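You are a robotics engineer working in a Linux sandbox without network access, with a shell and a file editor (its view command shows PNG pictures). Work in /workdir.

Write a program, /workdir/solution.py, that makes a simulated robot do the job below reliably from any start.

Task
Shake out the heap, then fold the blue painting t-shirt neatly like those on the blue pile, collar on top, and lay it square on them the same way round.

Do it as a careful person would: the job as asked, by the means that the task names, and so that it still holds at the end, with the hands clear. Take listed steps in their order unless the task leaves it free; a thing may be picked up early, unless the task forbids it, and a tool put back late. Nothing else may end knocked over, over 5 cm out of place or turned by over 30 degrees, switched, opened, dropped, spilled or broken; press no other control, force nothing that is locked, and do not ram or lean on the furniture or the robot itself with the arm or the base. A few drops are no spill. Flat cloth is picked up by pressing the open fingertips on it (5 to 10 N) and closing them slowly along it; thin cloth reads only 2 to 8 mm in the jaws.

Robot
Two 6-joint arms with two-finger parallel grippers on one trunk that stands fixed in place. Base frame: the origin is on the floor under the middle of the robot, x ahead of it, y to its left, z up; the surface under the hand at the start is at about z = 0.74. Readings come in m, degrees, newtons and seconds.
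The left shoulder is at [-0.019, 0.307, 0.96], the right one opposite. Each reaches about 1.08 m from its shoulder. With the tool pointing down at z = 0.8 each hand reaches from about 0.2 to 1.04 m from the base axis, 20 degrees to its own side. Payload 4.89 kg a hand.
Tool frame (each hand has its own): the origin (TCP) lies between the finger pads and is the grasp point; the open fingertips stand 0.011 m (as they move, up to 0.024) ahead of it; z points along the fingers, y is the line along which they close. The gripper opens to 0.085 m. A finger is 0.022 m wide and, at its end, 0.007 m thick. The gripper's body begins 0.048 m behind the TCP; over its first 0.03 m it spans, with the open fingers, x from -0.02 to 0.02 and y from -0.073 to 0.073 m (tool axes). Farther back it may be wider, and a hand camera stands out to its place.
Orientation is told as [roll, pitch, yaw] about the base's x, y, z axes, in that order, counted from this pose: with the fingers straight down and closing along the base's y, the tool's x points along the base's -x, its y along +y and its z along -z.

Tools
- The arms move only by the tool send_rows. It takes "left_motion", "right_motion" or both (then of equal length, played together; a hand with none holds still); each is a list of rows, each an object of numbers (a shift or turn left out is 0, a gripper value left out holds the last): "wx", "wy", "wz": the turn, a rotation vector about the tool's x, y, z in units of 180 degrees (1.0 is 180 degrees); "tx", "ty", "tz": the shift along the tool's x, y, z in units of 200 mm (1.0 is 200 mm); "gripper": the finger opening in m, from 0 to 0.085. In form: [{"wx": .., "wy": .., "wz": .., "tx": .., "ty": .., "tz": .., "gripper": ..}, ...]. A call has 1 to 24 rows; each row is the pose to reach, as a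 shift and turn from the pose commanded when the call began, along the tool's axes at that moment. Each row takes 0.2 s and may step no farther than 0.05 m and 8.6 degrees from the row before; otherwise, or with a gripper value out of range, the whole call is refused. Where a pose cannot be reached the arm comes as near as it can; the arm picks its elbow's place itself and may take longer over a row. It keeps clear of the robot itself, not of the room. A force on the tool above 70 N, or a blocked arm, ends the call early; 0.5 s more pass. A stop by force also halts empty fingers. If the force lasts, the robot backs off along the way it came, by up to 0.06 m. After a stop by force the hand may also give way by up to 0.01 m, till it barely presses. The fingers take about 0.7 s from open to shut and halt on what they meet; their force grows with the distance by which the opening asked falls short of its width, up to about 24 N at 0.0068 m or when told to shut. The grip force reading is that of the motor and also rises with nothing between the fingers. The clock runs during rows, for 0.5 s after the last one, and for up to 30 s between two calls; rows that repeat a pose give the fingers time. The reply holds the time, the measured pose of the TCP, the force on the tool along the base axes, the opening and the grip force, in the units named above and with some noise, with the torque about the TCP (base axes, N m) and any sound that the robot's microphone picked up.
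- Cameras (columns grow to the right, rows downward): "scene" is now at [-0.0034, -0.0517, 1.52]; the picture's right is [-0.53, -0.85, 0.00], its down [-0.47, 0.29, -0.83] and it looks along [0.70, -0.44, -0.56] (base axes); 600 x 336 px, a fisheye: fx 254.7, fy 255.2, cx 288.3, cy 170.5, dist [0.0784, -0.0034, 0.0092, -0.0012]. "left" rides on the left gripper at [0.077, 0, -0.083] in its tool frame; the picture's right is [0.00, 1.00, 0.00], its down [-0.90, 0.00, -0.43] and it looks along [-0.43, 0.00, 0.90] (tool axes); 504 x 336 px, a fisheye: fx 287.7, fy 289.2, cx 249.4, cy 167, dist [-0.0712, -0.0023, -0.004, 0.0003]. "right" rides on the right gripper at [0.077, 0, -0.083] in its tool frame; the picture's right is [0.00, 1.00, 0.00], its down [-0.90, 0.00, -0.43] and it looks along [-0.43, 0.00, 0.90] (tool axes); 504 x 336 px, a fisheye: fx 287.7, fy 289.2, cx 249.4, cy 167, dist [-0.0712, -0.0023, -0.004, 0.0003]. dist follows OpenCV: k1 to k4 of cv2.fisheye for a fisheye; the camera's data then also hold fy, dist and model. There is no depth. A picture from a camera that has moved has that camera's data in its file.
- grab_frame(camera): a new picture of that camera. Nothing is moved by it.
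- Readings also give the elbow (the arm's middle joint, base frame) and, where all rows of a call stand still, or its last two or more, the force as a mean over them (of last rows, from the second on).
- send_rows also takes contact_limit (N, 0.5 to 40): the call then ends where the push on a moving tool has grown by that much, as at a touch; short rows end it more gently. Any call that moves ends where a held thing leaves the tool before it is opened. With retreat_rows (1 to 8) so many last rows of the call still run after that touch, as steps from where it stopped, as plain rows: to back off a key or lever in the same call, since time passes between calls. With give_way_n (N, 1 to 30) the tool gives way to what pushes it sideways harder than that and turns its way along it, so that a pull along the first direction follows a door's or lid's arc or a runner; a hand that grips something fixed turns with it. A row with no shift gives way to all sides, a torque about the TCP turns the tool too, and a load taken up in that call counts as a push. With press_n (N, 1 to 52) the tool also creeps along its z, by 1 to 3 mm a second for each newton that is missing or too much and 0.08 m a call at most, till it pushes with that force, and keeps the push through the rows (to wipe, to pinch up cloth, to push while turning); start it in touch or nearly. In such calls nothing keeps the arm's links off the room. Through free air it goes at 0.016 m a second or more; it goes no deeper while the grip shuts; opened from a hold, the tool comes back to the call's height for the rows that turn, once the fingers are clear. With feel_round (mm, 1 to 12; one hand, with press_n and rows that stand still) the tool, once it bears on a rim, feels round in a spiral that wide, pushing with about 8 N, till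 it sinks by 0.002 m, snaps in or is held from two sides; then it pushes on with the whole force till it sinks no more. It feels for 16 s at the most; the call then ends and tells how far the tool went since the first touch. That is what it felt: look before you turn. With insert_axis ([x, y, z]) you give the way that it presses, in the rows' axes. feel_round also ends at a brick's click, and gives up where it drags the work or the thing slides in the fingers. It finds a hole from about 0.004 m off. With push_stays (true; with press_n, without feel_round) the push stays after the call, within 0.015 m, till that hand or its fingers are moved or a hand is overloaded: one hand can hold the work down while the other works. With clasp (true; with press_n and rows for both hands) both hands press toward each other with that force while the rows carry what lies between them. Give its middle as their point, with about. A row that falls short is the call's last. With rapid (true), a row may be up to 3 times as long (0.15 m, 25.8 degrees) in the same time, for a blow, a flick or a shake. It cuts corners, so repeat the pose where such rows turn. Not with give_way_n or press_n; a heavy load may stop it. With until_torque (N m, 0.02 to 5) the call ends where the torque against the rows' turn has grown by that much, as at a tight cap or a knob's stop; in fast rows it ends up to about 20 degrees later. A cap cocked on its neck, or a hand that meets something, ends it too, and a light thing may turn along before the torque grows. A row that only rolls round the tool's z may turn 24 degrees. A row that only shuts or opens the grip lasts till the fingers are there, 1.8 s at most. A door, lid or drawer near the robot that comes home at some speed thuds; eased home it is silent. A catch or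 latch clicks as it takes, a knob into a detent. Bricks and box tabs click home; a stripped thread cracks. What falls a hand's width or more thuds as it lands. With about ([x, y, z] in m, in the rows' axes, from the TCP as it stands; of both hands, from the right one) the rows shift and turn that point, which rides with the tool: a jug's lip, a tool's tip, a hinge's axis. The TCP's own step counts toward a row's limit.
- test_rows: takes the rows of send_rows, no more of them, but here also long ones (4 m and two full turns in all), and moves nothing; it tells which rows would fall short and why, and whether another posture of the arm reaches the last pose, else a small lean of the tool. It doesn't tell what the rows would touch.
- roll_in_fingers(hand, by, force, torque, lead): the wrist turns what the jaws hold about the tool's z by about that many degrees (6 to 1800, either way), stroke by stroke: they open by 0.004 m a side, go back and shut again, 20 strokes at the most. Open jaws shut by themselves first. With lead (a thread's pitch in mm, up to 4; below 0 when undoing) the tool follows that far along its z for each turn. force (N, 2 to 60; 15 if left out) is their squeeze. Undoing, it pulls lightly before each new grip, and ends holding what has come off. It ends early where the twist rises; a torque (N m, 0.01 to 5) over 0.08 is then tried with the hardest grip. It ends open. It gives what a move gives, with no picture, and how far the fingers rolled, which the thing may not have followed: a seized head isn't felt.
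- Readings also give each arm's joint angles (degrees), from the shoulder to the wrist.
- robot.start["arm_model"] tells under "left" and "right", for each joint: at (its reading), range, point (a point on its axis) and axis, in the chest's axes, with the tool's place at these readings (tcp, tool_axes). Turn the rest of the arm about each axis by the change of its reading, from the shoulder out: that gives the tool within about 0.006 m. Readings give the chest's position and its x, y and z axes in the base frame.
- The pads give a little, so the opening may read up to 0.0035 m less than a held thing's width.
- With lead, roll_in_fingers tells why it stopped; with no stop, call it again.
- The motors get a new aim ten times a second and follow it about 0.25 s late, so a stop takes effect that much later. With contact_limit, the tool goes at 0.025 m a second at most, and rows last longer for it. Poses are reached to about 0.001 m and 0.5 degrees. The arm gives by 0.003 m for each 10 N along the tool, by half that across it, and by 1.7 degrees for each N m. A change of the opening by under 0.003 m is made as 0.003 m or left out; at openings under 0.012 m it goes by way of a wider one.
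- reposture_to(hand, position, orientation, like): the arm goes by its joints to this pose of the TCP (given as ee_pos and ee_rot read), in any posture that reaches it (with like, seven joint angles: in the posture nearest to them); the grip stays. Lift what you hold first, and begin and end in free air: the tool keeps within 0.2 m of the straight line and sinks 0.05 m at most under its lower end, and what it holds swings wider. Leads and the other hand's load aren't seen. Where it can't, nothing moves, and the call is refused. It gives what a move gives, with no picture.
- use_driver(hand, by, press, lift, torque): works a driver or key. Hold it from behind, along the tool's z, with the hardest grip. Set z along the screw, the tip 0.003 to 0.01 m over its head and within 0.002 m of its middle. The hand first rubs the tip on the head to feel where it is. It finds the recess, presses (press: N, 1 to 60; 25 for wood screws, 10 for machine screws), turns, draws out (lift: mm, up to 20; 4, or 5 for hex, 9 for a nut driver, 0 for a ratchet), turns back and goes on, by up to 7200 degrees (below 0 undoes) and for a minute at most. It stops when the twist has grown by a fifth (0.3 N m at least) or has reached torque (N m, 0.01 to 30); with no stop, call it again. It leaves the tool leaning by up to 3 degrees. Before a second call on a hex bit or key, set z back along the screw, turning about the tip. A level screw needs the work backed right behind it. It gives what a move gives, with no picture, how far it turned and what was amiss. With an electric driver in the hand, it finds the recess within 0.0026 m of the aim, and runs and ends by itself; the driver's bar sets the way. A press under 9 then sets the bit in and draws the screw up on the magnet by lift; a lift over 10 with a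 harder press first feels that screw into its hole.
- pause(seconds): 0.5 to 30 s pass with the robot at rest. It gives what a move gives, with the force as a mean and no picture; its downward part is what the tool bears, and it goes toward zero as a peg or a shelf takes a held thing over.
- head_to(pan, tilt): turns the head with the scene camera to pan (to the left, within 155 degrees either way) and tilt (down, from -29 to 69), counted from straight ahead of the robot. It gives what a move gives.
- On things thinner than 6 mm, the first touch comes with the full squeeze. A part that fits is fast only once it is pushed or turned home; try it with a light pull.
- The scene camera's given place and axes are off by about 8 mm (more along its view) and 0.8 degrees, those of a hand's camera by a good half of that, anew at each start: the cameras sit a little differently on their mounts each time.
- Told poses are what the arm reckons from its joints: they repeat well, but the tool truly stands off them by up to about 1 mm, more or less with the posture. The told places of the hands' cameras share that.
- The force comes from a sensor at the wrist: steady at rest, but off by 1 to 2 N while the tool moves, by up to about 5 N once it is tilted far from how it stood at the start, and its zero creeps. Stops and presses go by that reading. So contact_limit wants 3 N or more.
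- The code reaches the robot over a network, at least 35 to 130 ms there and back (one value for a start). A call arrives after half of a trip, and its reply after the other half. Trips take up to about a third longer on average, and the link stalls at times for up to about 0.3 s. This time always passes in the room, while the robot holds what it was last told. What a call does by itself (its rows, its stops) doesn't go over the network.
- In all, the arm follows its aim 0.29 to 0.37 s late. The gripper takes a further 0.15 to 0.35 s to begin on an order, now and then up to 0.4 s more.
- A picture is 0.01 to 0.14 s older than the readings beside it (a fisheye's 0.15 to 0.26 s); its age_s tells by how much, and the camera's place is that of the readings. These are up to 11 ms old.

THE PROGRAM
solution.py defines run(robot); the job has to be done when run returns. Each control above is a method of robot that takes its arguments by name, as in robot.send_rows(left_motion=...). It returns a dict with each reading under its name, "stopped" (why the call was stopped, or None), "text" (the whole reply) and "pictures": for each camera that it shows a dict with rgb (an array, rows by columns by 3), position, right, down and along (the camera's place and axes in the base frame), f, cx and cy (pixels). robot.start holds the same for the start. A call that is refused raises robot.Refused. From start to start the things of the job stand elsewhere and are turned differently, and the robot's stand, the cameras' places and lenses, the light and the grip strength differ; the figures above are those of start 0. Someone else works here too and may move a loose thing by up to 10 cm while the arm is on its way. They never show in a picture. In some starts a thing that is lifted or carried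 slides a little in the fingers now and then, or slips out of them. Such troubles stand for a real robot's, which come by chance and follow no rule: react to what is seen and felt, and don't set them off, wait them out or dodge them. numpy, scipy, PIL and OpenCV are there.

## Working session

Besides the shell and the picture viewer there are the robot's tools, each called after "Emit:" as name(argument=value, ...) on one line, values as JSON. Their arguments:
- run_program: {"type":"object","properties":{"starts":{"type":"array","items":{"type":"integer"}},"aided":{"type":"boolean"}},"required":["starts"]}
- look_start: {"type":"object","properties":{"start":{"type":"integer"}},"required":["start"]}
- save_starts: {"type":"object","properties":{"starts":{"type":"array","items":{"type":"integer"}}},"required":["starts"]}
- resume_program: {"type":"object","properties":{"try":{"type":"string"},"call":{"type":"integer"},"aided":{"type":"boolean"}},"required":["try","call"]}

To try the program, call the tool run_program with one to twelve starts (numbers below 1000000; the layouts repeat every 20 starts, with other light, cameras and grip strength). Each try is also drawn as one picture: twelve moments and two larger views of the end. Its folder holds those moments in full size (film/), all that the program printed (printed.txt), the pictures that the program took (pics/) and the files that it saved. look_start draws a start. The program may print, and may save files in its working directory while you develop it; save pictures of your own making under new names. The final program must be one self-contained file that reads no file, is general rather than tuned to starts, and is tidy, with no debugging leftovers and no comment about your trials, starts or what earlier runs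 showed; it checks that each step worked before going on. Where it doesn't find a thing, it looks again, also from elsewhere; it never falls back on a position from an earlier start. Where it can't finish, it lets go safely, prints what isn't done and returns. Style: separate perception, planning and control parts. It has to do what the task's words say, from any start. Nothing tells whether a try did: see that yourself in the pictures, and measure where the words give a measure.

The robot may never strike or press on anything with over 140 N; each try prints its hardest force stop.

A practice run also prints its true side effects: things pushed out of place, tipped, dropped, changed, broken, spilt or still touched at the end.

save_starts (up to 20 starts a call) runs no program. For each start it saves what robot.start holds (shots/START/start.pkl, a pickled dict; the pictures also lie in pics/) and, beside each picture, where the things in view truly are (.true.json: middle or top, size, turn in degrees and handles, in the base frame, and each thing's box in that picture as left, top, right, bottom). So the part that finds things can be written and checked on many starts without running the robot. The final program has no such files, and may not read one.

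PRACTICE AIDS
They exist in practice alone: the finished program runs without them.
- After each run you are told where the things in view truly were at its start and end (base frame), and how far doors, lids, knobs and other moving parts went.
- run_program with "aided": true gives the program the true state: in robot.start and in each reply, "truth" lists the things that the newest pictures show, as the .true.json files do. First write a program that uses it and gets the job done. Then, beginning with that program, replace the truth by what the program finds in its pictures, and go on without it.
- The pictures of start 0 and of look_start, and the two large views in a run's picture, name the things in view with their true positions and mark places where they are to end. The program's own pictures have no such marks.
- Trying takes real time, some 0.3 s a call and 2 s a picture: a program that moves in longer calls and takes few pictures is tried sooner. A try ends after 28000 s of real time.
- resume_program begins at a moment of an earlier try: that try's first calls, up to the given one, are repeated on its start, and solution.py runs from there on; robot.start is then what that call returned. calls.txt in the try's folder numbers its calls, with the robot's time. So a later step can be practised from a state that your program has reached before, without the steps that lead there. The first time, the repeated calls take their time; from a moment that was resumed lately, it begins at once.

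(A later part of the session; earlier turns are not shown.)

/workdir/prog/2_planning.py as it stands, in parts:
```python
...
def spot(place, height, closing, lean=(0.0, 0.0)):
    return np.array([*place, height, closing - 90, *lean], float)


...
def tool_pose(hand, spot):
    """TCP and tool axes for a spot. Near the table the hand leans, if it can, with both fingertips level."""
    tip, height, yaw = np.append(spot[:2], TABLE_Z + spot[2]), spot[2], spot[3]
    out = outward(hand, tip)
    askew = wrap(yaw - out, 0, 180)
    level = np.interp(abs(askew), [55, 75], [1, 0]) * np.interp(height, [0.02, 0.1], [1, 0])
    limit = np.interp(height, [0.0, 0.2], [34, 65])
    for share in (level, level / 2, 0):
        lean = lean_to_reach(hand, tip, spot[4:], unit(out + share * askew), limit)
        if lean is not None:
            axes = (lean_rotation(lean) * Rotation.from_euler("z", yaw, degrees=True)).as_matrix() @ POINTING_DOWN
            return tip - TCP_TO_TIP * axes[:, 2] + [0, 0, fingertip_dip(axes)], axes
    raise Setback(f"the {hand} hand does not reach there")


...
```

```bash
cd /workdir && cat prog/4_job.py prog/dev.py prog/variant.py build.sh
```

```text
# ------------------------------------------------------------------- the job

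TAUT = 1.2
MAX_SPAN = 0.56
HEAP_DROP = 0.3
PACKAGE_HEIGHT = 0.015
ROUNDED_EDGES = 0.008
MAX_STEPS = 40
SLEEVE_OUT = 0.225
CORNER_BITE = 0.012


class Job:
    def __init__(self, robot):
        self.hands = Hands(robot)
        self.eyes = Eyes(robot, self.hands)
        self.misses = 0
        self.body_width = BODY_WIDTH
        self.collar_heading = 0.0

    def do(self):
        """Each step looks first, and tells which step comes next."""
        self.eyes.survey()
        step = self.open_out
        for _ in range(MAX_STEPS):
            try:
                step = step()
                self.misses = 0
            except Setback as setback:
                print("Trying again:", setback)
                self.misses += 1
                self.put_down()
            if step is None:
                return
        raise Lost("the shirt is not folded and stacked")

    @property
    def bite(self):
        """How far in from an edge to pinch: farther after a miss."""
        return EDGE_BITE + 0.005 * (self.misses % 4)

    @property
    def size(self):
        return self.eyes.pile.width + ROUNDED_EDGES, self.eyes.pile.length + ROUNDED_EDGES

    def open_out(self):
        """Shakes the shirt out by two far ends, then by its hem, till it lies open and face down."""
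        patch = self.eyes.shirt()
        shirt = find_laid(patch, BODY_WIDTH)
        note("open", shirt and (shirt.fit, shirt.width, shirt.length, shirt.face_up, shirt.lies_open))
        if shirt is None:
            grips = [inside(patch, corner, self.bite + 0.01) for corner in far_ends(patch)]
            self.shake_out(Hold(grips, HEAP_DROP, LAY_ENDS["any"]), True)
        elif shirt.face_up or not shirt.lies_open:
            self.shake_out(plan_hem_hold(shirt, self.bite + 0.008), False)
        else:
            self.slide(shirt, SIDE_FOLD_FRAME)
            return self.spread_sleeves
        return self.open_out

    def shake_out(self, hold, shake):
        """Lifts the shirt with both hands, draws it taut, shakes it and lays it out on the table."""
        hands, span = self.hands, max(hold.span - 0.04, 0.2)
        hands.pinch(hold.pinch, clearance=0.13)
        hands.go(hold.lift(span), rest=4)
        hands.move(hold.aloft(span), rest=3)
        slack, tension = hands.tension(hold.line), 0.0
        while span < MAX_SPAN and tension < TAUT:
            span += 0.025
            hands.move(hold.aloft(span), rest=3)
            tension = hands.tension(hold.line) - slack
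            note("span", span, tension)
        span -= np.clip(0.008 * (tension - TAUT), 0, 0.02)
        if shake:
            hands.shake(hold.aloft(span))
        hands.go(hold.stroke(span))
        hands.release()
        self.eyes.shirt_place = hold.middle_when_laid(span)

    def slide(self, shirt, goal):
        self.hands.slide(plan_slide(shirt, goal, self.eyes.pile))
        self.eyes.shirt_place = goal.at(0, FULL_LENGTH / 2)
        self.collar_heading = goal.heading

    def flat_shirt(self, width):
        """The shirt, if it lies face down at full length and is about that wide."""
        shirt = find_laid(self.eyes.shirt(), width, self.collar_heading + np.arange(-81, 82, 3))
        note("laid", shirt and (shirt.fit, shirt.frame.origin, shirt.frame.heading, shirt.width, shirt.length))
        if shirt is None or shirt.face_up or shirt.length < FULL_LENGTH - 0.03:
            return None
        return shirt

    def spread_sleeves(self):
        shirt = self.flat_shirt(BODY_WIDTH)
        if shirt is None or not shirt.lies_at(SIDE_FOLD_FRAME):
            return self.open_out
        for side in (-1, 1):
            note("sleeve", side, shirt.sleeve_tip(side))
            if side * shirt.sleeve_tip(side)[0] < SLEEVE_OUT:
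                self.hands.carry(plan_sleeve_lift(shirt, side, self.bite), clearance=0.08)
        return self.fold_near_side

    def fold_near_side(self):
        shirt = self.flat_shirt(BODY_WIDTH)
        if shirt is None or not shirt.lies_at(SIDE_FOLD_FRAME):
            return self.open_out
        self.body_width = shirt.width
        note("sleeves", shirt.sleeve_tip(-1), shirt.sleeve_tip(1))
        self.hands.carry(plan_side_fold(shirt, -1, self.size[0] / 2, self.bite))
        return self.fold_far_side

    def fold_far_side(self):
        width = self.size[0]
        shirt = self.flat_shirt((self.body_width + width) / 2)
        if shirt is None:
            return self.open_out
        centred = (shirt.width - self.body_width + width) / 2
        crease = np.clip(width - shirt.width / 2, centred - 0.008, centred + 0.008)
        self.hands.carry(plan_side_fold(shirt, 1, crease, self.bite))
        return self.drape

    def drape(self):
        """Turns the strip to where both hands reach all of it, and lays its lower half on the pile."""
        hands, eyes = self.hands, self.eyes
        strip = self.flat_shirt(self.size[0])
        if strip is None:
            return self.open_out
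        if not strip.lies_at(DRAPE_FRAME):
            self.slide(strip, DRAPE_FRAME)
            eyes.find_pile(eyes.pile.frame.origin, eyes.pile.height)
            note("pile", eyes.pile.frame.origin, eyes.pile.frame.heading, eyes.pile.width, eyes.pile.length, eyes.pile.height)
            return self.drape
        back, across, forth = plan_drape(strip, eyes.pile, self.size[1], self.bite + 0.003)
        hands.pinch({hand: track[0] for hand, track in back.items()})
        hands.go({hand: track[1:] for hand, track in back.items()})
        hands.press_along(across)
        hands.robot.grab_frame(camera="scene")
        hands.go(forth)
        hands.release()
        eyes.shirt_place = eyes.pile.frame.at(0, -0.2)
        return self.fold_onto_pile

    def fold_onto_pile(self):
        hands, eyes = self.hands, self.eyes
        top = Draped(eyes.shirt(0.34, 0.03, 0.008), eyes.pile)
        note("draped", top.offset, wrap(top.frame.heading - eyes.pile.frame.heading - 180), top.sides)
        tracks = plan_last_fold(top, eyes.pile, self.size[1], self.bite + CORNER_BITE)
        hands.gather(tracks, CORNER_JAWS)
        hands.go({hand: track[2:] for hand, track in tracks.items()})
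        hands.robot.grab_frame(camera="scene")
        hands.release()
        return self.inspect

    def inspect(self):
        eyes, pile = self.eyes, self.eyes.pile
        camera = eyes.camera(pile.frame.origin, 0.28, 0.03)
        placed = follow_print(eyes.pile_seen_by, pile, camera, pile.frame, pile.height + PACKAGE_HEIGHT)
        note("placed", placed and (pile.frame.local(placed.origin), placed.heading - pile.frame.heading))
        return None

    def put_down(self):
        """Lays down whatever the hands still hold in the middle of the table, and lets go."""
        hands = self.hands
        hands.holding = set(filter(hands.grips_cloth, hands.holding))
        spots = {hand: hands.spot(hand) for hand in hands.holding}
        if any(spot[2] > 0.12 for spot in spots.values()):
            hands.move({hand: PARKED[hand] for hand in HANDS if hand not in spots} or spots, rapid=True)
            shift = WORK_PLACE - np.mean([spot[:2] for spot in spots.values()], 0)
            hands.go({hand: [spot(at[:2] + shift + [ahead, 0], height, at[3] + 90)
                             for ahead, height in ((-0.08, max(at[2], 0.4)), (0.1, 0.04))] for hand, at in spots.items()})
            self.eyes.shirt_place = WORK_PLACE
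        hands.holding = set(HANDS)
        try:
            hands.release()
        except Setback:
            pass


def run(robot):
    job = Job(robot)
    try:
        job.do()
    except (Lost, Setback, robot.Refused) as trouble:
        job.put_down()
        print("Not done:", trouble)


# ---- development harness
import time as _time, pickle as _pickle
_T0 = _time.time()
def _fmt(a):
    if isinstance(a, (float, np.floating)): return f"{a:.4f}"
    if isinstance(a, (tuple, list, np.ndarray)): return "[" + " ".join(_fmt(x) for x in a) + "]"
    return str(a)
def _log(*a):
    with open("log.txt", "a") as f: f.write(" ".join(_fmt(x) for x in a) + "\n")
def note(*a): _log("#", *a)
def print(*a): _log("# PRINT", *a)
STARTS=[[0.4205, -0.5288, 1.0613], [0.4528, -0.5085, 1.055], [0.3382, -0.4999, 1.0824], [0.4233, -0.6439, 1.0675], [0.506, -0.5686, 1.0777], [0.4202, -0.5981, 1.0645], [0.5199, -0.5713, 1.0413], [0.5004, -0.6189, 1.1113], [0.4502, -0.6249, 1.0178], [0.4454, -0.5945, 1.0321], [0.3625, -0.5436, 1.07], [0.369, -0.5216, 1.0715], [0.4022, -0.4545, 1.034], [0.473, -0.5247, 1.0318], [0.3393, -0.5174, 1.0256], [0.4059, -0.5656, 1.063], [0.4299, -0.5626, 1.0106], [0.3663, -0.5486, 1.0808], [0.4152, -0.5858, 1.0324], [0.4141, -0.4803, 1.0353]]
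LIMIT = 280
class _Done(BaseException): pass
class _Proxy:
    def __init__(s, r): s.r = r; s.start = r.start; s.Refused = r.Refused; s.n = 0; s.calls = 0
    def _truth(s, rep):
        if "truth" in rep:
            T = rep["truth"]; T = T["things"] if isinstance(T, dict) else T
            for t in T:
                if "painting" in t["name"]: _log("   truth", t["own_corners"], "neck", t["neck"], "open", t["lies_open"], "top", t["top_z"], "c", t["centre"])
    def send_rows(s, **k):
        s.calls += 1
        rep = s.r.send_rows(**k)
        n = len(k.get("left_motion") or k.get("right_motion"))
        import sys; f = sys._getframe(1); names = []
        while f and f.f_code.co_name != "do": names.append(f.f_code.co_name); f = f.f_back
        _log(f"[{rep['time_s']:.1f}s/{_time.time()-_T0:.0f}] c{s.calls}", "/".join(names[::-1][:-1][:5]), n, "stop:", rep["stopped"], *[f"{h[0]}: {rep[h+'_ee_pos']} {rep[h+'_ee_rot']} F{rep[h+'_wrist_force']} g{rep[h+'_finger_gap']} {rep[h+'_gripper_force']}" for h in HANDS if h + "_motion" in k])
        ex = {a: v for a, v in rep.items() if not (a in ("stopped", "text", "pictures", "truth", "time_s", "chest position", "chest axes", "head pan, tilt") or "joints allow" in a or a.split("_", 1)[-1] in ("ee_pos", "ee_rot", "wrist_force", "moment", "finger_gap", "gripper_force", "elbow", "joint angles", "mean force"))}
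        if ex: _log("   EXTRA", ex)
        if "release" in names and "draw_back" in names: s._truth(rep)
        if rep["time_s"] > LIMIT: raise _Done()
        return rep
    def grab_frame(s, **k):
        s.calls += 1
        rep = s.r.grab_frame(**k); s.n += 1
        _pickle.dump(rep, open(f"snap_{s.n:02d}.pkl", "wb")); _log(f"   snap {s.n} c{s.calls}"); s._truth(rep)
        return rep
    def __getattr__(s, a): return getattr(s.r, a)
_run = run
def run(robot):
    k = int(np.argmin(np.linalg.norm(np.array(STARTS) - robot.start["right_ee_pos"], axis=1)))
    note("layout", k)
    variant(k)
    try: _run(_Proxy(robot))
    except _Done: note("time limit")
    except Exception:
        import traceback; note("CRASH", traceback.format_exc())
def variant(k):
    global SLEEVE_PATH, SLEEVE_GRIP, CORNER_BITE
    if k in (1, 3, 9, 16):
        SLEEVE_PATH = ((0, 0, 0.002, 0), (-0.015, 0.012, 0.1, 35), (-0.015, 0.012, 0.075, 35), (0.025, 0.003, 0.02, 35), (0.005, 0, 0.008, 25))
    if k in (6, 8, 13, 17):
        SLEEVE_GRIP = 0.17
        SLEEVE_PATH = ((0, 0, 0.002, 0), (0.005, 0.012, 0.09, 58), (0.015, 0.003, 0.03, 58), (0.005, 0, 0.012, 40))
    if k in (3, 4, 6, 15): CORNER_BITE = 0.018
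#!/bin/sh
cd /workdir
if [ "$1" = final ]; then cat prog/[0-4]_*.py > solution.py; else cat prog/[0-4]_*.py prog/dev.py prog/variant.py > solution.py; fi
python -m py_compile solution.py && wc -l solution.py
```

```bash
cd /workdir && cat m2.py && cat mock.py && cat kin.py && cat dig.py && cat ov.py rv.py && ls runs | tail -30
```

```text
import mock, numpy as np, sys, json, glob, types
G=mock.load(); globals().update({k:v for k,v in G.items() if not k.startswith('_') and k!='print'})
class M(mock.Mock):
    taut=0.43
    def rep(s):
        r=super().rep(); 
        pl,pr=np.array(r['left_ee_pos']),np.array(r['right_ee_pos']); d=pl-pr; n=np.linalg.norm(d)
        r['right_mean force']=list(d/n*max(0,(n-s.taut)*100)); r['left_mean force']=[-v for v in r['right_mean force']]; r['stopped']=None
        return r
def laid(frame,width,length,face_up=False):
    L=types.SimpleNamespace(frame=frame,width=width,length=length,face_up=face_up)
    L.hem_corner=lambda side: np.array([side*width/2,0.0]); L.hem_at=lambda u:0
    L.sleeve_tip=lambda side: np.array([side*(width/2+0.092),0.325]); L.edges=types.SimpleNamespace(us=[-1,1],far=[0.385,0.385])
    u,v=frame.local(CHART); L.patch=types.SimpleNamespace(mask=(abs(u)<width/2)&(v>0)&(v<length))
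    return L
def step(name,f):
    t=R.t
    try: f()
    except (Setback,mock.Refused) as e: print('   !!',name,repr(e))
    print('  ',name,round(R.t-t,1),end='')
def piles():
    for k in range(20):
        T=[t for f in glob.glob(f'/workdir/shots/{k}/pics/*.true.json') for t in json.load(open(f))['things'] if 'folded' in t['name']]
        if T: p=max(T,key=lambda t:t['centre'][2]); yield k,Folded(Frame(p['centre'][:2],p['yaw']+90),0.176,0.208,0.041,1)
def look(fr): E.picture(fr.at(0,0.21),0.46,0.11)
if __name__=='__main__':
    R=M(0); J=Job(R); H=J.hands; E=J.eyes; E.pile=dict(piles())[18]
    for taut in (0.39,0.43,0.48):
        R.taut=taut; E.picture((0.59,-0.38),0.46,0.11)
        step(f'shake {taut}',lambda:J.shake_out(Hold([np.array([0.545,-0.29]),np.array([0.648,-0.47])],0.3,LAY_ENDS['any']),True))
    R.taut=0.285
    for up in (False,True):
        fr=Frame((0.43,-0.51),0); look(fr)
        step(f'hem {up}',lambda:J.shake_out(plan_hem_hold(laid(fr,0.315,0.29,up),0.016),True))
        fr=Frame(LAY_ENDS['away' if up else 'toward'].origin+[0.01,-0.145],LAY_ENDS['away' if up else 'toward'].heading+180); look(fr)
        step('slide',lambda:J.slide(laid(fr,0.315,0.43),SIDE_FOLD_FRAME)); look(fr)
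        step(f'hem again',lambda:J.shake_out(plan_hem_hold(laid(fr,0.315,0.43,False),0.016),True))
    look(SIDE_FOLD_FRAME)
    for side in (-1,1): step('sleeve',lambda:H.carry(plan_sleeve_lift(laid(SIDE_FOLD_FRAME,0.315,0.43),side,0.008),clearance=0.08))
    look(SIDE_FOLD_FRAME)
    step('side1',lambda:H.carry(plan_side_fold(laid(SIDE_FOLD_FRAME,0.315,0.43),-1,0.092,0.008))); look(SIDE_FOLD_FRAME)
    step('side2',lambda:H.carry(plan_side_fold(laid(SIDE_FOLD_FRAME,0.315,0.43),1,0.092,0.008))); look(SIDE_FOLD_FRAME)
    step('slide',lambda:J.slide(laid(SIDE_FOLD_FRAME,0.184,0.43),DRAPE_FRAME)); look(DRAPE_FRAME)
    for k,pile in piles():
        print(k,pile.frame.origin,pile.frame.heading)
        look(DRAPE_FRAME)
        def drape():
            back,across,forth=plan_drape(laid(DRAPE_FRAME,0.184,0.43),pile,0.218,0.011)
            H.pinch({h:t[0] for h,t in back.items()}); H.go({h:t[1:] for h,t in back.items()}); H.press_along(across); H.go(forth); H.release()
        step('drape',drape); E.picture(pile.frame.at(0,-0.2),0.34,0.03)
        def last():
            top=types.SimpleNamespace(frame=pile.frame.moved(0,-0.33,180),sides=(0.09,-0.09))
            tr=plan_last_fold(top,pile,0.218,0.02); H.gather(tr,CORNER_JAWS); H.go({h:t[2:] for h,t in tr.items()}); H.release()
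        step('last',last); E.picture(pile.frame.origin,0.28,0.03)
import sys, pickle, numpy as np, os
from scipy.spatial.transform import Rotation as Rot
import kin
class Refused(Exception): pass
def segdist(a,b,c,d):
    t=np.linspace(0,1,12)[:,None]; A=a+(b-a)*t; B=c+(d-c)*t
    return np.linalg.norm(A[:,None]-B[None],axis=2).min()
def caps(h,q):
    p,R,pts,ax=kin.fk(h,q); s=ax[1]*np.sign(ax[1]@(pts[1]-pts[0]))
    sh=pts[0]+s*0.138; el=pts[2]; elo=el+s*0.131
    w2=pts[4]; w3=w2+ax[4]*(ax[4]@(pts[5]-w2))
    return {'upper':(sh,elo,0.06),'elbow':(el-s*0.04,elo+s*0.04,0.06),'fore':(el,pts[3],0.045),'w1':(pts[3],w2,0.05),'w2':(w2-(w3-w2)*0.35,w3,0.042),'w3':(w3-R[:,2]*0.04,p-R[:,2]*0.13,0.047),
            'grip':(p-R[:,2]*0.07+R[:,1]*0.045,p-R[:,2]*0.07-R[:,1]*0.045,0.028),'cam':(p-R[:,2]*0.09,p-R[:,2]*0.09+R[:,0]*0.08,0.022)}
class Mock:
    Refused=Refused
    def __init__(s,k,truth=None):
        s.start=pickle.load(open(f'/workdir/shots/{k}/start.pkl','rb')); s.truth=truth; s.t=0; s.n=0
        s.q={h:np.array(s.start[h+'_joint angles'])[kin.IDX] for h in ('left','right')}; s.g={'left':.085,'right':.085}
        if truth: s.start['truth']=truth(s)
    def rep(s):
        r=dict(s.start); r['time_s']=s.t; r['pictures']={}; r.pop('arm_model')
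        for h in s.q:
            p,R,_,_=kin.fk(h,s.q[h]); r[h+'_ee_pos']=[round(float(v),4) for v in p]; r[h+'_ee_rot']=[round(float(v),2) for v in Rot.from_matrix(R@kin.DOWN.T).as_euler('xyz',degrees=True)]
            r[h+'_joint angles']=[round(float(v),1) for v in np.insert(s.q[h],2,0)]; r[h+'_finger_gap']=max(s.g[h],0.003)
        if s.truth: r['truth']=s.truth(s)
        return r
    def send_rows(s,left_motion=None,right_motion=None,rapid=False,**kw):
        s.n+=1; M={h:m for h,m in (('left',left_motion),('right',right_motion)) if m}; P={h:kin.fk(h,s.q[h])[:2] for h in M}; msg={}
        n=len(next(iter(M.values()))); assert all(len(m)==n for m in M.values()) and n<=24
        prev={h:(np.zeros(3),np.eye(3)) for h in M}
        for i in range(n):
            for h,m in M.items():
                r=m[i]; t=np.array([r.get(k,0) for k in ('tx','ty','tz')])*0.2; W=Rot.from_rotvec(np.array([r.get(k,0) for k in ('wx','wy','wz')])*np.pi).as_matrix()
                f=3 if rapid else 1
                if np.linalg.norm(t-prev[h][0])>0.05*f+1e-6 or np.degrees(Rot.from_matrix(prev[h][1].T@W).magnitude())>8.6*f: raise Refused(f'step too long {h} row {i}')
                prev[h]=(t,W); p,R=P[h]
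                s.q[h],e=kin.ik(h,p+R@t,R@W,s.q[h]); s.g[h]=r.get('gripper',s.g[h])
                if e>0.001: msg[h+' short']=(i,round(e,3),s.q[h].round())
                if min(abs(s.q[h][4]),180-abs(s.q[h][4]))<20: msg[h+' wrist singular']=(i,s.q[h].round())
            C={h:caps(h,s.q[h]) for h in s.q}
            for a,A in C['left'].items():
                for b,B in C['right'].items():
                    d=segdist(A[0],A[1],B[0],B[1])-A[2]-B[2]
                    if d<0.025 and d<msg.get('close',(9,))[0]: msg['close']=(round(d,3),a,b,i)
            for h in C:
                for a,A in C[h].items():
                    for e in A[:2]:
                        if e[0]>0.28 and e[2]-A[2]<0.75: msg[h+' low']=(a,i,round(e[2]-A[2],3))
                        if e[0]+A[2]>0.84 and e[2]+A[2]>1.33 or e[0]+A[2]>1.04: msg[h+' shelf/wall']=(a,i,e.round(2))
        if msg: print('\ncall',s.n,'t',round(s.t,1),{h:kin.fk(h,s.q[h])[0].round(2) for h in M},msg)
        s.t+=n*0.2+0.6
        return s.rep()
    def grab_frame(s,camera): return {'pictures':{camera:s.start['pictures'][camera]},'text':'','stopped':None}
    def head_to(s,**k): return s.rep()
    def pause(s,seconds): s.t+=seconds; return s.rep()
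def load():
    src=open('/workdir/solution.py').read(); os.makedirs('/tmp/mock',exist_ok=True); os.chdir('/tmp/mock')
    if os.path.exists('log.txt'): os.remove('log.txt')
    G={'__name__':'sol'}; exec(compile(src,'solution.py','exec'),G); return G
import pickle, numpy as np
from scipy.spatial.transform import Rotation as Rot
S=pickle.load(open('/workdir/shots/0/start.pkl','rb')); M=S['arm_model']; CH=np.array([0,0,0.96])
DOWN = np.diag([-1.0, 1.0, -1.0])
def ori(roll=0, pitch=0, yaw=0):
    return Rot.from_euler('xyz', [roll, pitch, yaw], degrees=True).as_matrix() @ DOWN
def frame(z, y):
    z=np.array(z,float); z/=np.linalg.norm(z); y=np.array(y,float); y-=z*(y@z); y/=np.linalg.norm(y)
    return np.stack([np.cross(y,z),y,z],1)
IDX=[0,1,3,4,5,6]
def rv(a,t):
    K=np.array([[0,-a[2],a[1]],[a[2],0,-a[0]],[-a[1],a[0],0]]); return np.eye(3)+np.sin(t)*K+(1-np.cos(t))*K@K
def fk(h,q):
    m=M[h]; R=np.eye(3); t=np.zeros(3); pts=[]; axs=[]
    for k,i in enumerate(IDX):
        a=np.array(m['axis'][i]); a=a/np.linalg.norm(a); p=np.array(m['point'][i])
        pts.append(R@p+t+CH); axs.append(R@a)
        Ri=rv(a,np.radians(q[k]-m['at'][i])); t=R@(p-Ri@p)+t; R=R@Ri
    return R@np.array(m['tcp'])+t+CH, R@np.array(m['tool_axes']).T, np.array(pts), np.array(axs)
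def ik(h,p,R,q,it=40):
    q=np.array(q,float); rg=np.array(M[h]['range'])[IDX]
    for _ in range(it):
        p0,R0,pts,axs=fk(h,q)
        e=np.r_[p-p0,0.3*Rot.from_matrix(R@R0.T).as_rotvec()]
        if np.linalg.norm(e)<2e-4: break
        J=np.vstack([np.cross(axs,p0-pts).T,0.3*axs.T])
        d=np.degrees(J.T@np.linalg.solve(J@J.T+1e-4*np.eye(6),e)); d*=min(1,10/np.abs(d).max())
        q=np.clip(q+d,rg[:,0],rg[:,1])
    return q,np.linalg.norm(e)
def home(h): return np.array(M[h]['at'])[IDX]
def track(h,ways,q=None,verbose=True):
    q=home(h) if q is None else q; worst=0
    for p,R in ways:
        p=np.array(p,float); p0,R0,_,_=fk(h,q); w=Rot.from_matrix(R0.T@R).as_rotvec()
        n=int(max(np.linalg.norm(p-p0)/0.05,np.linalg.norm(w)/0.15))+1; e=0; j6=[]
        for i in range(1,n+1):
            q,ei=ik(h,p0+(p-p0)*i/n,R0@Rot.from_rotvec(w*i/n).as_matrix(),q); e=max(e,ei); j6.append(q[4])
        worst=max(worst,e)
        if verbose: print(h,p,'q',q.round(),'err',round(e,3),'j6',round(min(j6)),round(max(j6)),'elbow',fk(h,q)[2][2].round(2))
    return q,worst
if __name__=='__main__':
    track('left',[([0.4,0.25,1.1],frame([0.15,-1,0],[1,0,0])),([0.42,-0.31,0.97],frame([0.3,-1,0],[1,0.3,0]))])
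    track('left',[([0.4,-0.05,1.1],frame([0.6,-1,0],[1,0,0])),([0.42,-0.31,0.97],frame([0.5,-1,0],[1,0.3,0]))])
    for lean in (0,20,30,45):
        out=[]
        for x in (0.35,0.4,0.5,0.6,0.7,0.8,0.9):
            q=home('left'); last=None
            for y in np.arange(0.1,-0.8,-0.01):
                d=np.array([x-0.06,y-0.42,0]); d/=np.linalg.norm(d); a=np.radians(lean)
                R=Rot.from_rotvec(np.cross([0,0,-1],d)*a).as_matrix()@ori()
                q,e=ik('left',np.array([x,y,0.76]),R,q,100)
                if e<1e-3 and q[2]>10: last=y
            out.append((x,round(float(last),2)))
        print(lean,out)
import sys,re,glob
run=sys.argv[1]; ks=sys.argv[2:]
for d in sorted(glob.glob(f'runs/{run}_start*'),key=lambda d:int(d.split('start')[1])):
    if ks and d.split('start')[1] not in ks: continue
    print('==',d); t='0'; last=None; out=[]; spans=[]
    for l in open(d+'/log.txt'):
        m=re.match(r'\[([\d.]+)s/\d+\] c(\d+) (\S*)',l)
        if m:
            t=m.group(1); p=m.group(3).split('/'); name=p[1] if len(p)>1 and p[1] in('shake_out','slide','shirt','flat_shirt','find_pile') else p[0]
            if name not in('shirt','flat_shirt','find_pile') and name!=last: out.append(f'{name}@{float(t):.0f}')
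            last=name
            if p[-1]=='pinch': out.append('g'+','.join(f'{float(x)*1000:.1f}' for x in re.findall(r' g([\d.]+)',l)))
        elif l.startswith('   snap'): 
            n=int(l.split()[1])
            if n>7: out.append(f'<{n}>')
        elif l.startswith('# span'): (out.pop() if out[-1][:2]=='s=' else 0), out.append('s=%s:%.1f'%(l.split()[2][2:5],float(l.split()[3])))
        elif l.startswith('# layout'): pass
        elif l.startswith('#'): out.append('{'+re.sub(r'[\[\]]','',re.sub(r'(?:(?<!\d)0)?(\.\d{3})\d',r'\1',l[2:].strip())).replace('False','F').replace('True','T').replace('PRINT Trying again:','!!')+'}')
        elif 'EXTRA' in l: out.append(l.strip()[:100])
        elif not l.startswith(' ') and l.strip(): out.append(l.rstrip()[:80])
    print(' ',' '.join(out))
import sys,glob,pickle,re,numpy as np
from geo import *; from sheet import sheet
# ov.py cols res size z run start:snap,snap ...   (centred on the blue cloth)
def view(f,res,size,z,centre=None,gain=1.35):
    p=next(iter(pickle.load(open(f,'rb'))['pictures'].values()))
    if centre is None:
        o,a=np.array(p['position']),np.array(p['along']); c=(o+a*(z-o[2])/a[2])[:2]+[0.0,0]
        for r in (0.3,0.22):
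            im=ortho(p,z,c[0]-r,c[0]+r,c[1]-r,c[1]+r,0.004).astype(float); m=(im[...,2]-im[...,0])>0.05*(im[...,2]+im[...,0]+20)
            from scipy import ndimage
            lab,n=ndimage.label(m)
            if n:
                k=np.argmax(np.bincount(lab.ravel())[1:])+1; rr,cc=np.nonzero(lab==k); c=np.array([c[0]+r-(rr.min()+rr.max())/2*0.004,c[1]+r-(cc.min()+cc.max())/2*0.004])
    else: c=centre
    return np.clip(ortho(p,z,c[0]-size/2,c[0]+size/2,c[1]-size/2,c[1]+size/2,res)*gain,0,255).astype('u1')
if __name__=='__main__':
    cols,res,size,z,run=int(sys.argv[1]),*map(float,sys.argv[2:5]),sys.argv[5]; ims=[];L=[]
    for a in sys.argv[6:]:
        k,ns=a.split(':')
        for n in ns.split(','):
            fs=sorted(glob.glob(f'runs/{run}_start{k}/snap_*.pkl')); n=int(n); f=fs[n-1 if n>0 else n]
            ims.append(view(f,res,size,z)); L.append(f'{k}:{int(f[-6:-4])}')
    sheet(ims,'view/s.png',cols,1,L)
import pickle,glob,numpy as np,cv2,sys
from ov import view
from sheet import sheet
ims=[]
for d in sys.argv[1:]:
    fs=sorted(glob.glob(f'runs/{d}/snap_*.pkl'))
    for f in fs[-4:]:
        P=pickle.load(open(f,'rb'))['pictures']
        if 'scene' in P: ims.append(cv2.resize(P['scene']['rgb'][90:230,150:290],(380,380),interpolation=cv2.INTER_CUBIC))
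        else: ims.append(view(f,0.001,0.38,0.765 if f==fs[-4] else 0.80))
sheet(ims,'view/s.png',4,1,['']*len(ims))
012_start4
012_start6
012_start8
012_start9
013_start0
013_start1
013_start11
013_start13
013_start2
013_start3
013_start4
013_start5
013_start6
013_start7
013_start8
013_start9
014_start0
014_start1
014_start11
014_start13
014_start2
014_start3
014_start4
014_start5
014_start6
014_start7
014_start8
014_start9
015_start8
016_start8
```

View /workdir/start0/pics/000_scene.png

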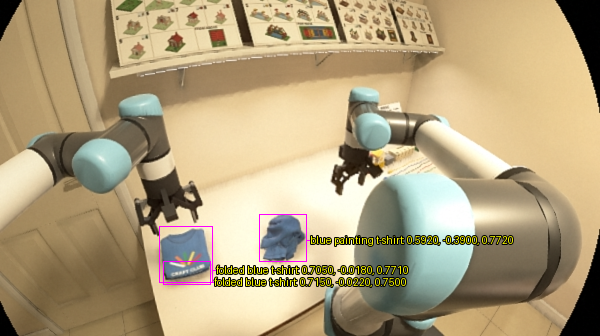

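```bash
cd /workdir && python - <<'E'
import re
p='prog/2_planning.py'; s=open(p).read()
s=s.replace("    limit = np.interp(height, [0.0, 0.2], [34, 65])\n","    limit = max(np.interp(height, [0.0, 0.2], [34, 65]), np.linalg.norm(spot[4:]) + 12)\n")
open(p,'w').write(s)
E
./build.sh && time python m2.py 2>&1 | cut -c1-260 | tail -70
```

```text
1145 solution.py
   shake 0.39 28.6   shake 0.43 31.4   shake 0.48 34.2
call 70 t 119.0 {'left': array([ 0.36, -0.35,  0.78]), 'right': array([ 0.4 , -0.64,  0.78])} {'right shelf/wall': ('grip', 7, array([ 0.82, -0.56,  1.31]))}
   hem False 23.0
call 74 t 128.6 {'left': array([ 0.39, -0.37,  0.83]), 'right': array([ 0.73, -0.56,  0.83])} {'close': (np.float64(0.024), 'w1', 'upper', 6)}
   slide 9.0
call 87 t 155.8 {'left': array([ 0.36, -0.36,  0.78]), 'right': array([ 0.4 , -0.64,  0.78])} {'right shelf/wall': ('grip', 7, array([ 0.82, -0.56,  1.31]))}
   hem again 23.0   hem True 22.6   slide 11.6   hem again 22.4   sleeve 8.6   sleeve 9.2   side1 10.0   side2 10.0   slide 10.40 [ 0.705 -0.018] -7.0
   drape 17.8
call 166 t 312.0 {'left': array([0.43, 0.09, 0.76]), 'right': array([ 0.42, -0.06,  0.76])} {'close': (np.float64(0.014), 'grip', 'grip', 9)}
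   last 14.81 [ 0.811 -0.124] 2.0
   drape 17.2
call 184 t 350.2 {'left': array([ 0.53, -0.06,  0.76]), 'right': array([ 0.53, -0.21,  0.76])} {'close': (np.float64(0.014), 'grip', 'grip', 9)}
   last 14.83 [ 0.727 -0.118] 10.0
   drape 16.6
call 202 t 387.8 {'left': array([ 0.44, -0.1 ,  0.76]), 'right': array([ 0.46, -0.24,  0.76])} {'close': (np.float64(0.015), 'grip', 'grip', 11)}
   last 14.84 [ 0.663 -0.058] -15.0
   drape 17.8
call 220 t 427.2 {'left': array([0.41, 0.09, 0.76]), 'right': array([ 0.37, -0.06,  0.76])} {'close': (np.float64(0.014), 'grip', 'grip', 9)}
   last 15.06 [ 0.794 -0.119] 3.0
   drape 16.6
call 238 t 464.6 {'left': array([ 0.51, -0.06,  0.76]), 'right': array([ 0.52, -0.21,  0.76])} {'close': (np.float64(0.014), 'grip', 'grip', 9)}
   last 14.88 [ 0.773 -0.039] 20.0
   drape 17.0
call 256 t 502.4 {'left': array([ 0.48, -0.07,  0.76]), 'right': array([ 0.53, -0.2 ,  0.76])} {'close': (np.float64(0.014), 'grip', 'grip', 9)}
   last 14.69 [ 0.659 -0.066] 11.0
   drape 16.6
call 274 t 540.6 {'left': array([ 0.37, -0.05,  0.76]), 'right': array([ 0.4 , -0.19,  0.76])} {'close': (np.float64(0.014), 'grip', 'grip', 9)}
   last 15.010 [ 0.681 -0.061] -19.0
   drape 17.8
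call 292 t 579.4 {'left': array([0.44, 0.1 , 0.76]), 'right': array([ 0.39, -0.04,  0.76])} {'close': (np.float64(0.014), 'grip', 'grip', 9)}
   last 15.011 [ 0.662 -0.036] -5.0
   drape 17.2
call 310 t 617.2 {'left': array([0.39, 0.06, 0.76]), 'right': array([ 0.38, -0.08,  0.76])} {'close': (np.float64(0.014), 'grip', 'grip', 9)}
   last 14.813 [ 0.655 -0.052] -7.0
   drape 17.2
call 328 t 655.0 {'left': array([0.38, 0.05, 0.76]), 'right': array([ 0.37, -0.09,  0.76])} {'close': (np.float64(0.014), 'grip', 'grip', 9)}
   last 14.814 [ 0.673 -0.077] 2.0
   drape 17.2
call 346 t 692.8 {'left': array([ 0.39, -0.01,  0.76]), 'right': array([ 0.39, -0.16,  0.76])} {'close': (np.float64(0.014), 'grip', 'grip', 9)}
   last 14.815 [ 0.656 -0.06 ] 16.0
   drape 16.6
call 364 t 730.0 {'left': array([ 0.36, -0.07,  0.76]), 'right': array([ 0.41, -0.21,  0.76])} {'close': (np.float64(0.015), 'grip', 'grip', 11)}
   last 14.616 [ 0.781 -0.004] -1.0
   drape 17.2
call 382 t 768.2 {'left': array([0.5 , 0.07, 0.76]), 'right': array([ 0.5 , -0.07,  0.76])} {'close': (np.float64(0.014), 'grip', 'grip', 9)}
   last 14.817 [ 0.679 -0.044] -21.0
   drape 17.8
call 400 t 807.2 {'left': array([0.44, 0.12, 0.76]), 'right': array([ 0.39, -0.01,  0.76])} {'close': (np.float64(0.014), 'grip', 'grip', 9)}
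   last 15.018 [ 0.695 -0.127] 11.0
   drape 16.6
call 418 t 844.4 {'left': array([ 0.4 , -0.11,  0.76]), 'right': array([ 0.43, -0.25,  0.76])} {'close': (np.float64(0.015), 'grip', 'grip', 11)}
   last 14.819 [ 0.769 -0.134] 14.0
   drape 16.6
call 436 t 882.2 {'left': array([ 0.48, -0.13,  0.76]), 'right': array([ 0.51, -0.27,  0.76])} {'close': (np.float64(0.014), 'grip', 'grip', 9)}
   last 14.6
real	0m11.916s
user	0m12.017s
sys	0m0.090s
```

Emit:
run_program(starts=[0,1,3,4,6,7,8,9,13,15,16,17], aided=true)

```text
start 0: the program ran to its end; ended at 269 s after 145 calls; force stops 0; side effects: none; picture: runs/017_start0/film.png
truly, at the start (base frame, m): blue painting t-shirt middle [0.592, -0.39, 0.772], its own corners (two of the hem, then the upper outer ends) [[0.671, -0.384, 0.741], [0.599, -0.393, 0.741], [0.543, -0.291, 0.741], [0.647, -0.466, 0.741]], the middle of its top edge [0.508, -0.366, 0.745], 20% lying open; folded blue t-shirt middle [0.705, -0.018, 0.771], turned -97.0 degrees; folded blue t-shirt middle [0.715, -0.022, 0.75], turned -99.0 degrees
truly, at the end (base frame, m): blue painting t-shirt middle [0.697, -0.02, 0.797], its own corners (two of the hem, then the upper outer ends) [[0.803, 0.016, 0.802], [0.811, -0.057, 0.796], [0.696, -0.095, 0.801], [0.683, 0.072, 0.798]], the middle of its top edge [0.797, -0.035, 0.796], 27% lying open; folded blue t-shirt middle [0.705, -0.018, 0.771], turned -97.0 degrees; folded blue t-shirt middle [0.715, -0.022, 0.75], turned -99.0 degrees
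truly, parts that move: light switch rocker turns from -7 (shut) to 7 (open) degrees: 7 at the start, 7 to 7 on the way, 7 at the end; door lever turns from 0 (shut) to 40 (open) degrees: -0 at the start, -0 to -0 on the way, -0 at the end

start 1: the program ran to its end; ended at 283 s after 169 calls; force stops 0; side effects: smock is still touched; picture: runs/017_start1/film.png
truly, at the start (base frame, m): blue painting t-shirt middle [0.592, -0.39, 0.772], its own corners (two of the hem, then the upper outer ends) [[0.671, -0.384, 0.741], [0.599, -0.393, 0.741], [0.543, -0.291, 0.741], [0.647, -0.466, 0.741]], the middle of its top edge [0.508, -0.366, 0.745], 20% lying open; folded blue t-shirt middle [0.811, -0.124, 0.771], turned -88.0 degrees; folded blue t-shirt middle [0.821, -0.119, 0.75], turned -90.0 degrees
truly, at the end (base frame, m): blue painting t-shirt middle [0.532, -0.572, 0.744], its own corners (two of the hem, then the upper outer ends) [[0.348, -0.364, 0.742], [0.654, -0.335, 0.742], [0.759, -0.672, 0.751], [0.376, -0.683, 0.745]], the middle of its top edge [0.553, -0.768, 0.743], 91% lying open
truly, parts that move: light switch rocker turns from -7 (shut) to 7 (open) degrees: 7 at the start, 7 to 7 on the way, 7 at the end

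start 3: the program ran to its end; ended at 242 s after 123 calls; force stops 0; side effects: none; picture: runs/017_start3/film.png
truly, at the start (base frame, m): blue painting t-shirt middle [0.592, -0.39, 0.772], its own corners (two of the hem, then the upper outer ends) [[0.671, -0.384, 0.741], [0.599, -0.393, 0.741], [0.543, -0.291, 0.741], [0.647, -0.466, 0.741]], the middle of its top edge [0.508, -0.366, 0.745], 20% lying open; folded blue t-shirt middle [0.727, -0.118, 0.771], turned -80.0 degrees; folded blue t-shirt middle [0.739, -0.106, 0.75], turned -83.0 degrees
truly, at the end (base frame, m): blue painting t-shirt middle [0.708, -0.115, 0.796], its own corners (two of the hem, then the upper outer ends) [[0.804, -0.064, 0.805], [0.814, -0.13, 0.799], [0.73, -0.186, 0.794], [0.71, -0.096, 0.794]], the middle of its top edge [0.812, -0.094, 0.8], 27% lying open; folded blue t-shirt middle [0.727, -0.119, 0.771], turned -82.0 degrees; folded blue t-shirt middle [0.739, -0.107, 0.75], turned -84.0 degrees; light switch rocker middle [1.084, -0.05, 1.193], turned to 7.0 degrees (shut -7.0, open 7.0)
truly, parts that move: light switch rocker turns from -7 (shut) to 7 (open) degrees: 7 at the start, 7 to 7 on the way, 7 at the end

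start 4: the program ran to its end; ended at 282 s after 178 calls; force stops 0; side effects: none; picture: runs/017_start4/film.png
truly, at the start (base frame, m): blue painting t-shirt middle [0.598, -0.369, 0.772], its own corners (two of the hem, then the upper outer ends) [[0.519, -0.376, 0.741], [0.591, -0.367, 0.741], [0.647, -0.468, 0.741], [0.543, -0.294, 0.741]], the middle of its top edge [0.682, -0.394, 0.745], 20% lying open; folded blue t-shirt middle [0.663, -0.058, 0.771], turned -105.0 degrees; folded blue t-shirt middle [0.672, -0.058, 0.75], turned -108.0 degrees
truly, at the end (base frame, m): blue painting t-shirt middle [0.637, -0.478, 0.745], its own corners (two of the hem, then the upper outer ends) [[0.782, -0.299, 0.746], [0.798, -0.614, 0.747], [0.578, -0.641, 0.741], [0.539, -0.285, 0.742]], the middle of its top edge [0.439, -0.502, 0.742], 84% lying open

start 6: the program ran to its end; ended at 234 s after 121 calls; force stops 0; side effects: none; picture: runs/017_start6/film.png
truly, at the start (base frame, m): blue painting t-shirt middle [0.592, -0.39, 0.772], its own corners (two of the hem, then the upper outer ends) [[0.671, -0.384, 0.741], [0.599, -0.393, 0.741], [0.543, -0.291, 0.741], [0.647, -0.466, 0.741]], the middle of its top edge [0.508, -0.366, 0.745], 20% lying open; folded blue t-shirt middle [0.794, -0.119, 0.771], turned -87.0 degrees; folded blue t-shirt middle [0.806, -0.114, 0.75], turned -89.0 degrees
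truly, at the end (base frame, m): blue painting t-shirt middle [0.779, -0.113, 0.795], its own corners (two of the hem, then the upper outer ends) [[0.876, -0.07, 0.797], [0.886, -0.147, 0.793], [0.776, -0.176, 0.801], [0.772, -0.06, 0.79]], the middle of its top edge [0.868, -0.121, 0.787], 25% lying open; folded blue t-shirt middle [0.778, -0.14, 0.771], turned -93.0 degrees; folded blue t-shirt middle [0.79, -0.136, 0.75], turned -93.0 degrees; light switch rocker middle [1.084, -0.05, 1.193], turned to 7.0 degrees (shut -7.0, open 7.0)
truly, parts that move: light switch rocker turns from -7 (shut) to 7 (open) degrees: 7 at the start, 7 to 7 on the way, 7 at the end; door lever turns from 0 (shut) to 40 (open) degrees: -0 at the start, -0 to -0 on the way, -0 at the end

start 7: the program ran to its end; ended at 232 s after 123 calls; force stops 0; side effects: none; picture: runs/017_start7/film.png
truly, at the start (base frame, m): blue painting t-shirt middle [0.592, -0.39, 0.772], its own corners (two of the hem, then the upper outer ends) [[0.671, -0.384, 0.741], [0.599, -0.393, 0.741], [0.543, -0.291, 0.741], [0.647, -0.466, 0.741]], the middle of its top edge [0.508, -0.366, 0.745], 20% lying open
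truly, at the end (base frame, m): blue painting t-shirt middle [0.69, -0.053, 0.795], its own corners (two of the hem, then the upper outer ends) [[0.794, -0.002, 0.799], [0.797, -0.097, 0.794], [0.691, -0.141, 0.788], [0.712, -0.043, 0.791]], the middle of its top edge [0.791, -0.051, 0.788], 27% lying open; folded blue t-shirt middle [0.702, -0.064, 0.771], turned -91.0 degrees; folded blue t-shirt middle [0.713, -0.059, 0.75], turned -92.0 degrees
truly, parts that move: light switch rocker turns from -7 (shut) to 7 (open) degrees: 7 at the start, 7 to 7 on the way, 7 at the end

start 8: the program ran to its end; ended at 259 s after 134 calls; force stops 0; side effects: none; picture: runs/017_start8/film.png
truly, at the start (base frame, m): blue painting t-shirt middle [0.592, -0.39, 0.772], its own corners (two of the hem, then the upper outer ends) [[0.671, -0.384, 0.741], [0.599, -0.393, 0.741], [0.543, -0.291, 0.741], [0.647, -0.466, 0.741]], the middle of its top edge [0.508, -0.366, 0.745], 20% lying open; folded blue t-shirt middle [0.773, -0.039, 0.771], turned -70.0 degrees; folded blue t-shirt middle [0.782, -0.03, 0.75], turned -72.0 degrees
truly, at the end (base frame, m): blue painting t-shirt middle [0.775, -0.047, 0.796], its own corners (two of the hem, then the upper outer ends) [[0.879, -0.001, 0.792], [0.898, -0.056, 0.794], [0.783, -0.09, 0.796], [0.772, -0.045, 0.794]], the middle of its top edge [0.858, 0.0, 0.793], 29% lying open; folded blue t-shirt middle [0.773, -0.039, 0.771], turned -70.0 degrees; folded blue t-shirt middle [0.782, -0.03, 0.75], turned -72.0 degrees
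truly, parts that move: light switch rocker turns from -7 (shut) to 7 (open) degrees: 7 at the start, 7 to 7 on the way, 7 at the end; door lever turns from 0 (shut) to 40 (open) degrees: -0 at the start, -0 to -0 on the way, -0 at the end

start 9: the program ran to its end; ended at 222 s after 110 calls; force stops 0; side effects: none; picture: runs/017_start9/film.png
truly, at the start (base frame, m): blue painting t-shirt middle [0.598, -0.369, 0.772], its own corners (two of the hem, then the upper outer ends) [[0.519, -0.376, 0.741], [0.591, -0.367, 0.741], [0.647, -0.468, 0.741], [0.543, -0.294, 0.741]], the middle of its top edge [0.682, -0.394, 0.745], 20% lying open; folded blue t-shirt middle [0.659, -0.066, 0.771], turned -79.0 degrees
truly, at the end (base frame, m): blue painting t-shirt middle [0.638, -0.066, 0.802], its own corners (two of the hem, then the upper outer ends) [[0.709, -0.012, 0.785], [0.747, -0.084, 0.785], [0.62, -0.069, 0.813], [0.626, -0.054, 0.818]], the middle of its top edge [0.746, -0.069, 0.785], 27% lying open; folded blue t-shirt middle [0.659, -0.066, 0.771], turned -79.0 degrees; folded blue t-shirt middle [0.669, -0.054, 0.75], turned -82.0 degrees

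start 13: the program ran to its end; ended at 280 s after 187 calls; force stops 0; side effects: smock is still touched; picture: runs/017_start13/film.png
truly, at the start (base frame, m): blue painting t-shirt middle [0.598, -0.369, 0.772], its own corners (two of the hem, then the upper outer ends) [[0.519, -0.376, 0.741], [0.591, -0.367, 0.741], [0.647, -0.468, 0.741], [0.543, -0.294, 0.741]], the middle of its top edge [0.682, -0.394, 0.745], 20% lying open; folded blue t-shirt middle [0.655, -0.052, 0.771], turned -97.0 degrees; folded blue t-shirt middle [0.664, -0.056, 0.75], turned -100.0 degrees
truly, at the end (base frame, m): blue painting t-shirt middle [0.659, -0.847, 0.958], its own corners (two of the hem, then the upper outer ends) [[0.61, -0.872, 0.742], [0.613, -0.88, 0.842], [0.637, -0.883, 1.137], [0.682, -0.8, 0.812]], the middle of its top edge [0.624, -0.781, 1.064], 12% lying open

start 15: the program ran to its end; ended at 221 s after 118 calls; force stops 0; side effects: none; picture: runs/017_start15/film.png
truly, at the start (base frame, m): blue painting t-shirt middle [0.592, -0.39, 0.772], its own corners (two of the hem, then the upper outer ends) [[0.671, -0.384, 0.741], [0.599, -0.393, 0.741], [0.543, -0.291, 0.741], [0.647, -0.466, 0.741]], the middle of its top edge [0.508, -0.366, 0.745], 20% lying open; folded blue t-shirt middle [0.656, -0.06, 0.771], turned -74.0 degrees; folded blue t-shirt middle [0.665, -0.048, 0.75], turned -76.0 degrees
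truly, at the end (base frame, m): blue painting t-shirt middle [0.646, -0.062, 0.796], its own corners (two of the hem, then the upper outer ends) [[0.732, -0.004, 0.79], [0.762, -0.069, 0.79], [0.693, -0.128, 0.79], [0.654, -0.084, 0.804]], the middle of its top edge [0.741, -0.026, 0.792], 27% lying open; folded blue t-shirt middle [0.648, -0.071, 0.771], turned -73.0 degrees; folded blue t-shirt middle [0.659, -0.059, 0.75], turned -74.0 degrees

start 16: the program ran to its end; ended at 286 s after 143 calls; force stops 1, the hardest at 70 N; side effects: smock is still touched; picture: runs/017_start16/film.png
truly, at the start (base frame, m): blue painting t-shirt middle [0.598, -0.369, 0.772], its own corners (two of the hem, then the upper outer ends) [[0.519, -0.376, 0.741], [0.591, -0.367, 0.741], [0.647, -0.468, 0.741], [0.543, -0.294, 0.741]], the middle of its top edge [0.682, -0.394, 0.745], 20% lying open; folded blue t-shirt middle [0.781, -0.004, 0.771], turned -91.0 degrees; folded blue t-shirt middle [0.791, -0.001, 0.75], turned -93.0 degrees
truly, at the end (base frame, m): blue painting t-shirt middle [0.495, -0.516, 0.749], its own corners (two of the hem, then the upper outer ends) [[0.454, -0.396, 0.756], [0.504, -0.262, 0.741], [0.655, -0.469, 0.745], [0.485, -0.648, 0.773]], the middle of its top edge [0.597, -0.62, 0.742], 64% lying open; folded blue t-shirt middle [0.784, -0.008, 0.771], turned -93.0 degrees; folded blue t-shirt middle [0.795, -0.007, 0.75], turned -95.0 degrees
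truly, parts that move: light switch rocker turns from -7 (shut) to 7 (open) degrees: 7 at the start, 7 to 7 on the way, 7 at the end; door lever turns from 0 (shut) to 40 (open) degrees: -0 at the start, -0 to -0 on the way, -0 at the end

start 17: the program ran to its end; ended at 281 s after 141 calls; force stops 1, the hardest at 70 N; side effects: none; picture: runs/017_start17/film.png
truly, at the start (base frame, m): blue painting t-shirt middle [0.592, -0.39, 0.772], its own corners (two of the hem, then the upper outer ends) [[0.671, -0.384, 0.741], [0.599, -0.393, 0.741], [0.543, -0.291, 0.741], [0.647, -0.466, 0.741]], the middle of its top edge [0.508, -0.366, 0.745], 20% lying open; folded blue t-shirt middle [0.679, -0.044, 0.771], turned -111.0 degrees; folded blue t-shirt middle [0.688, -0.04, 0.75], turned -114.0 degrees
truly, at the end (base frame, m): blue painting t-shirt middle [0.679, -0.503, 0.749], its own corners (two of the hem, then the upper outer ends) [[0.653, -0.357, 0.756], [0.602, -0.327, 0.762], [0.623, -0.644, 0.75], [0.542, -0.59, 0.749]], the middle of its top edge [0.787, -0.633, 0.742], 49% lying open; folded blue t-shirt middle [0.68, -0.056, 0.771], turned -117.0 degrees; folded blue t-shirt middle [0.689, -0.049, 0.75], turned -119.0 degrees
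```

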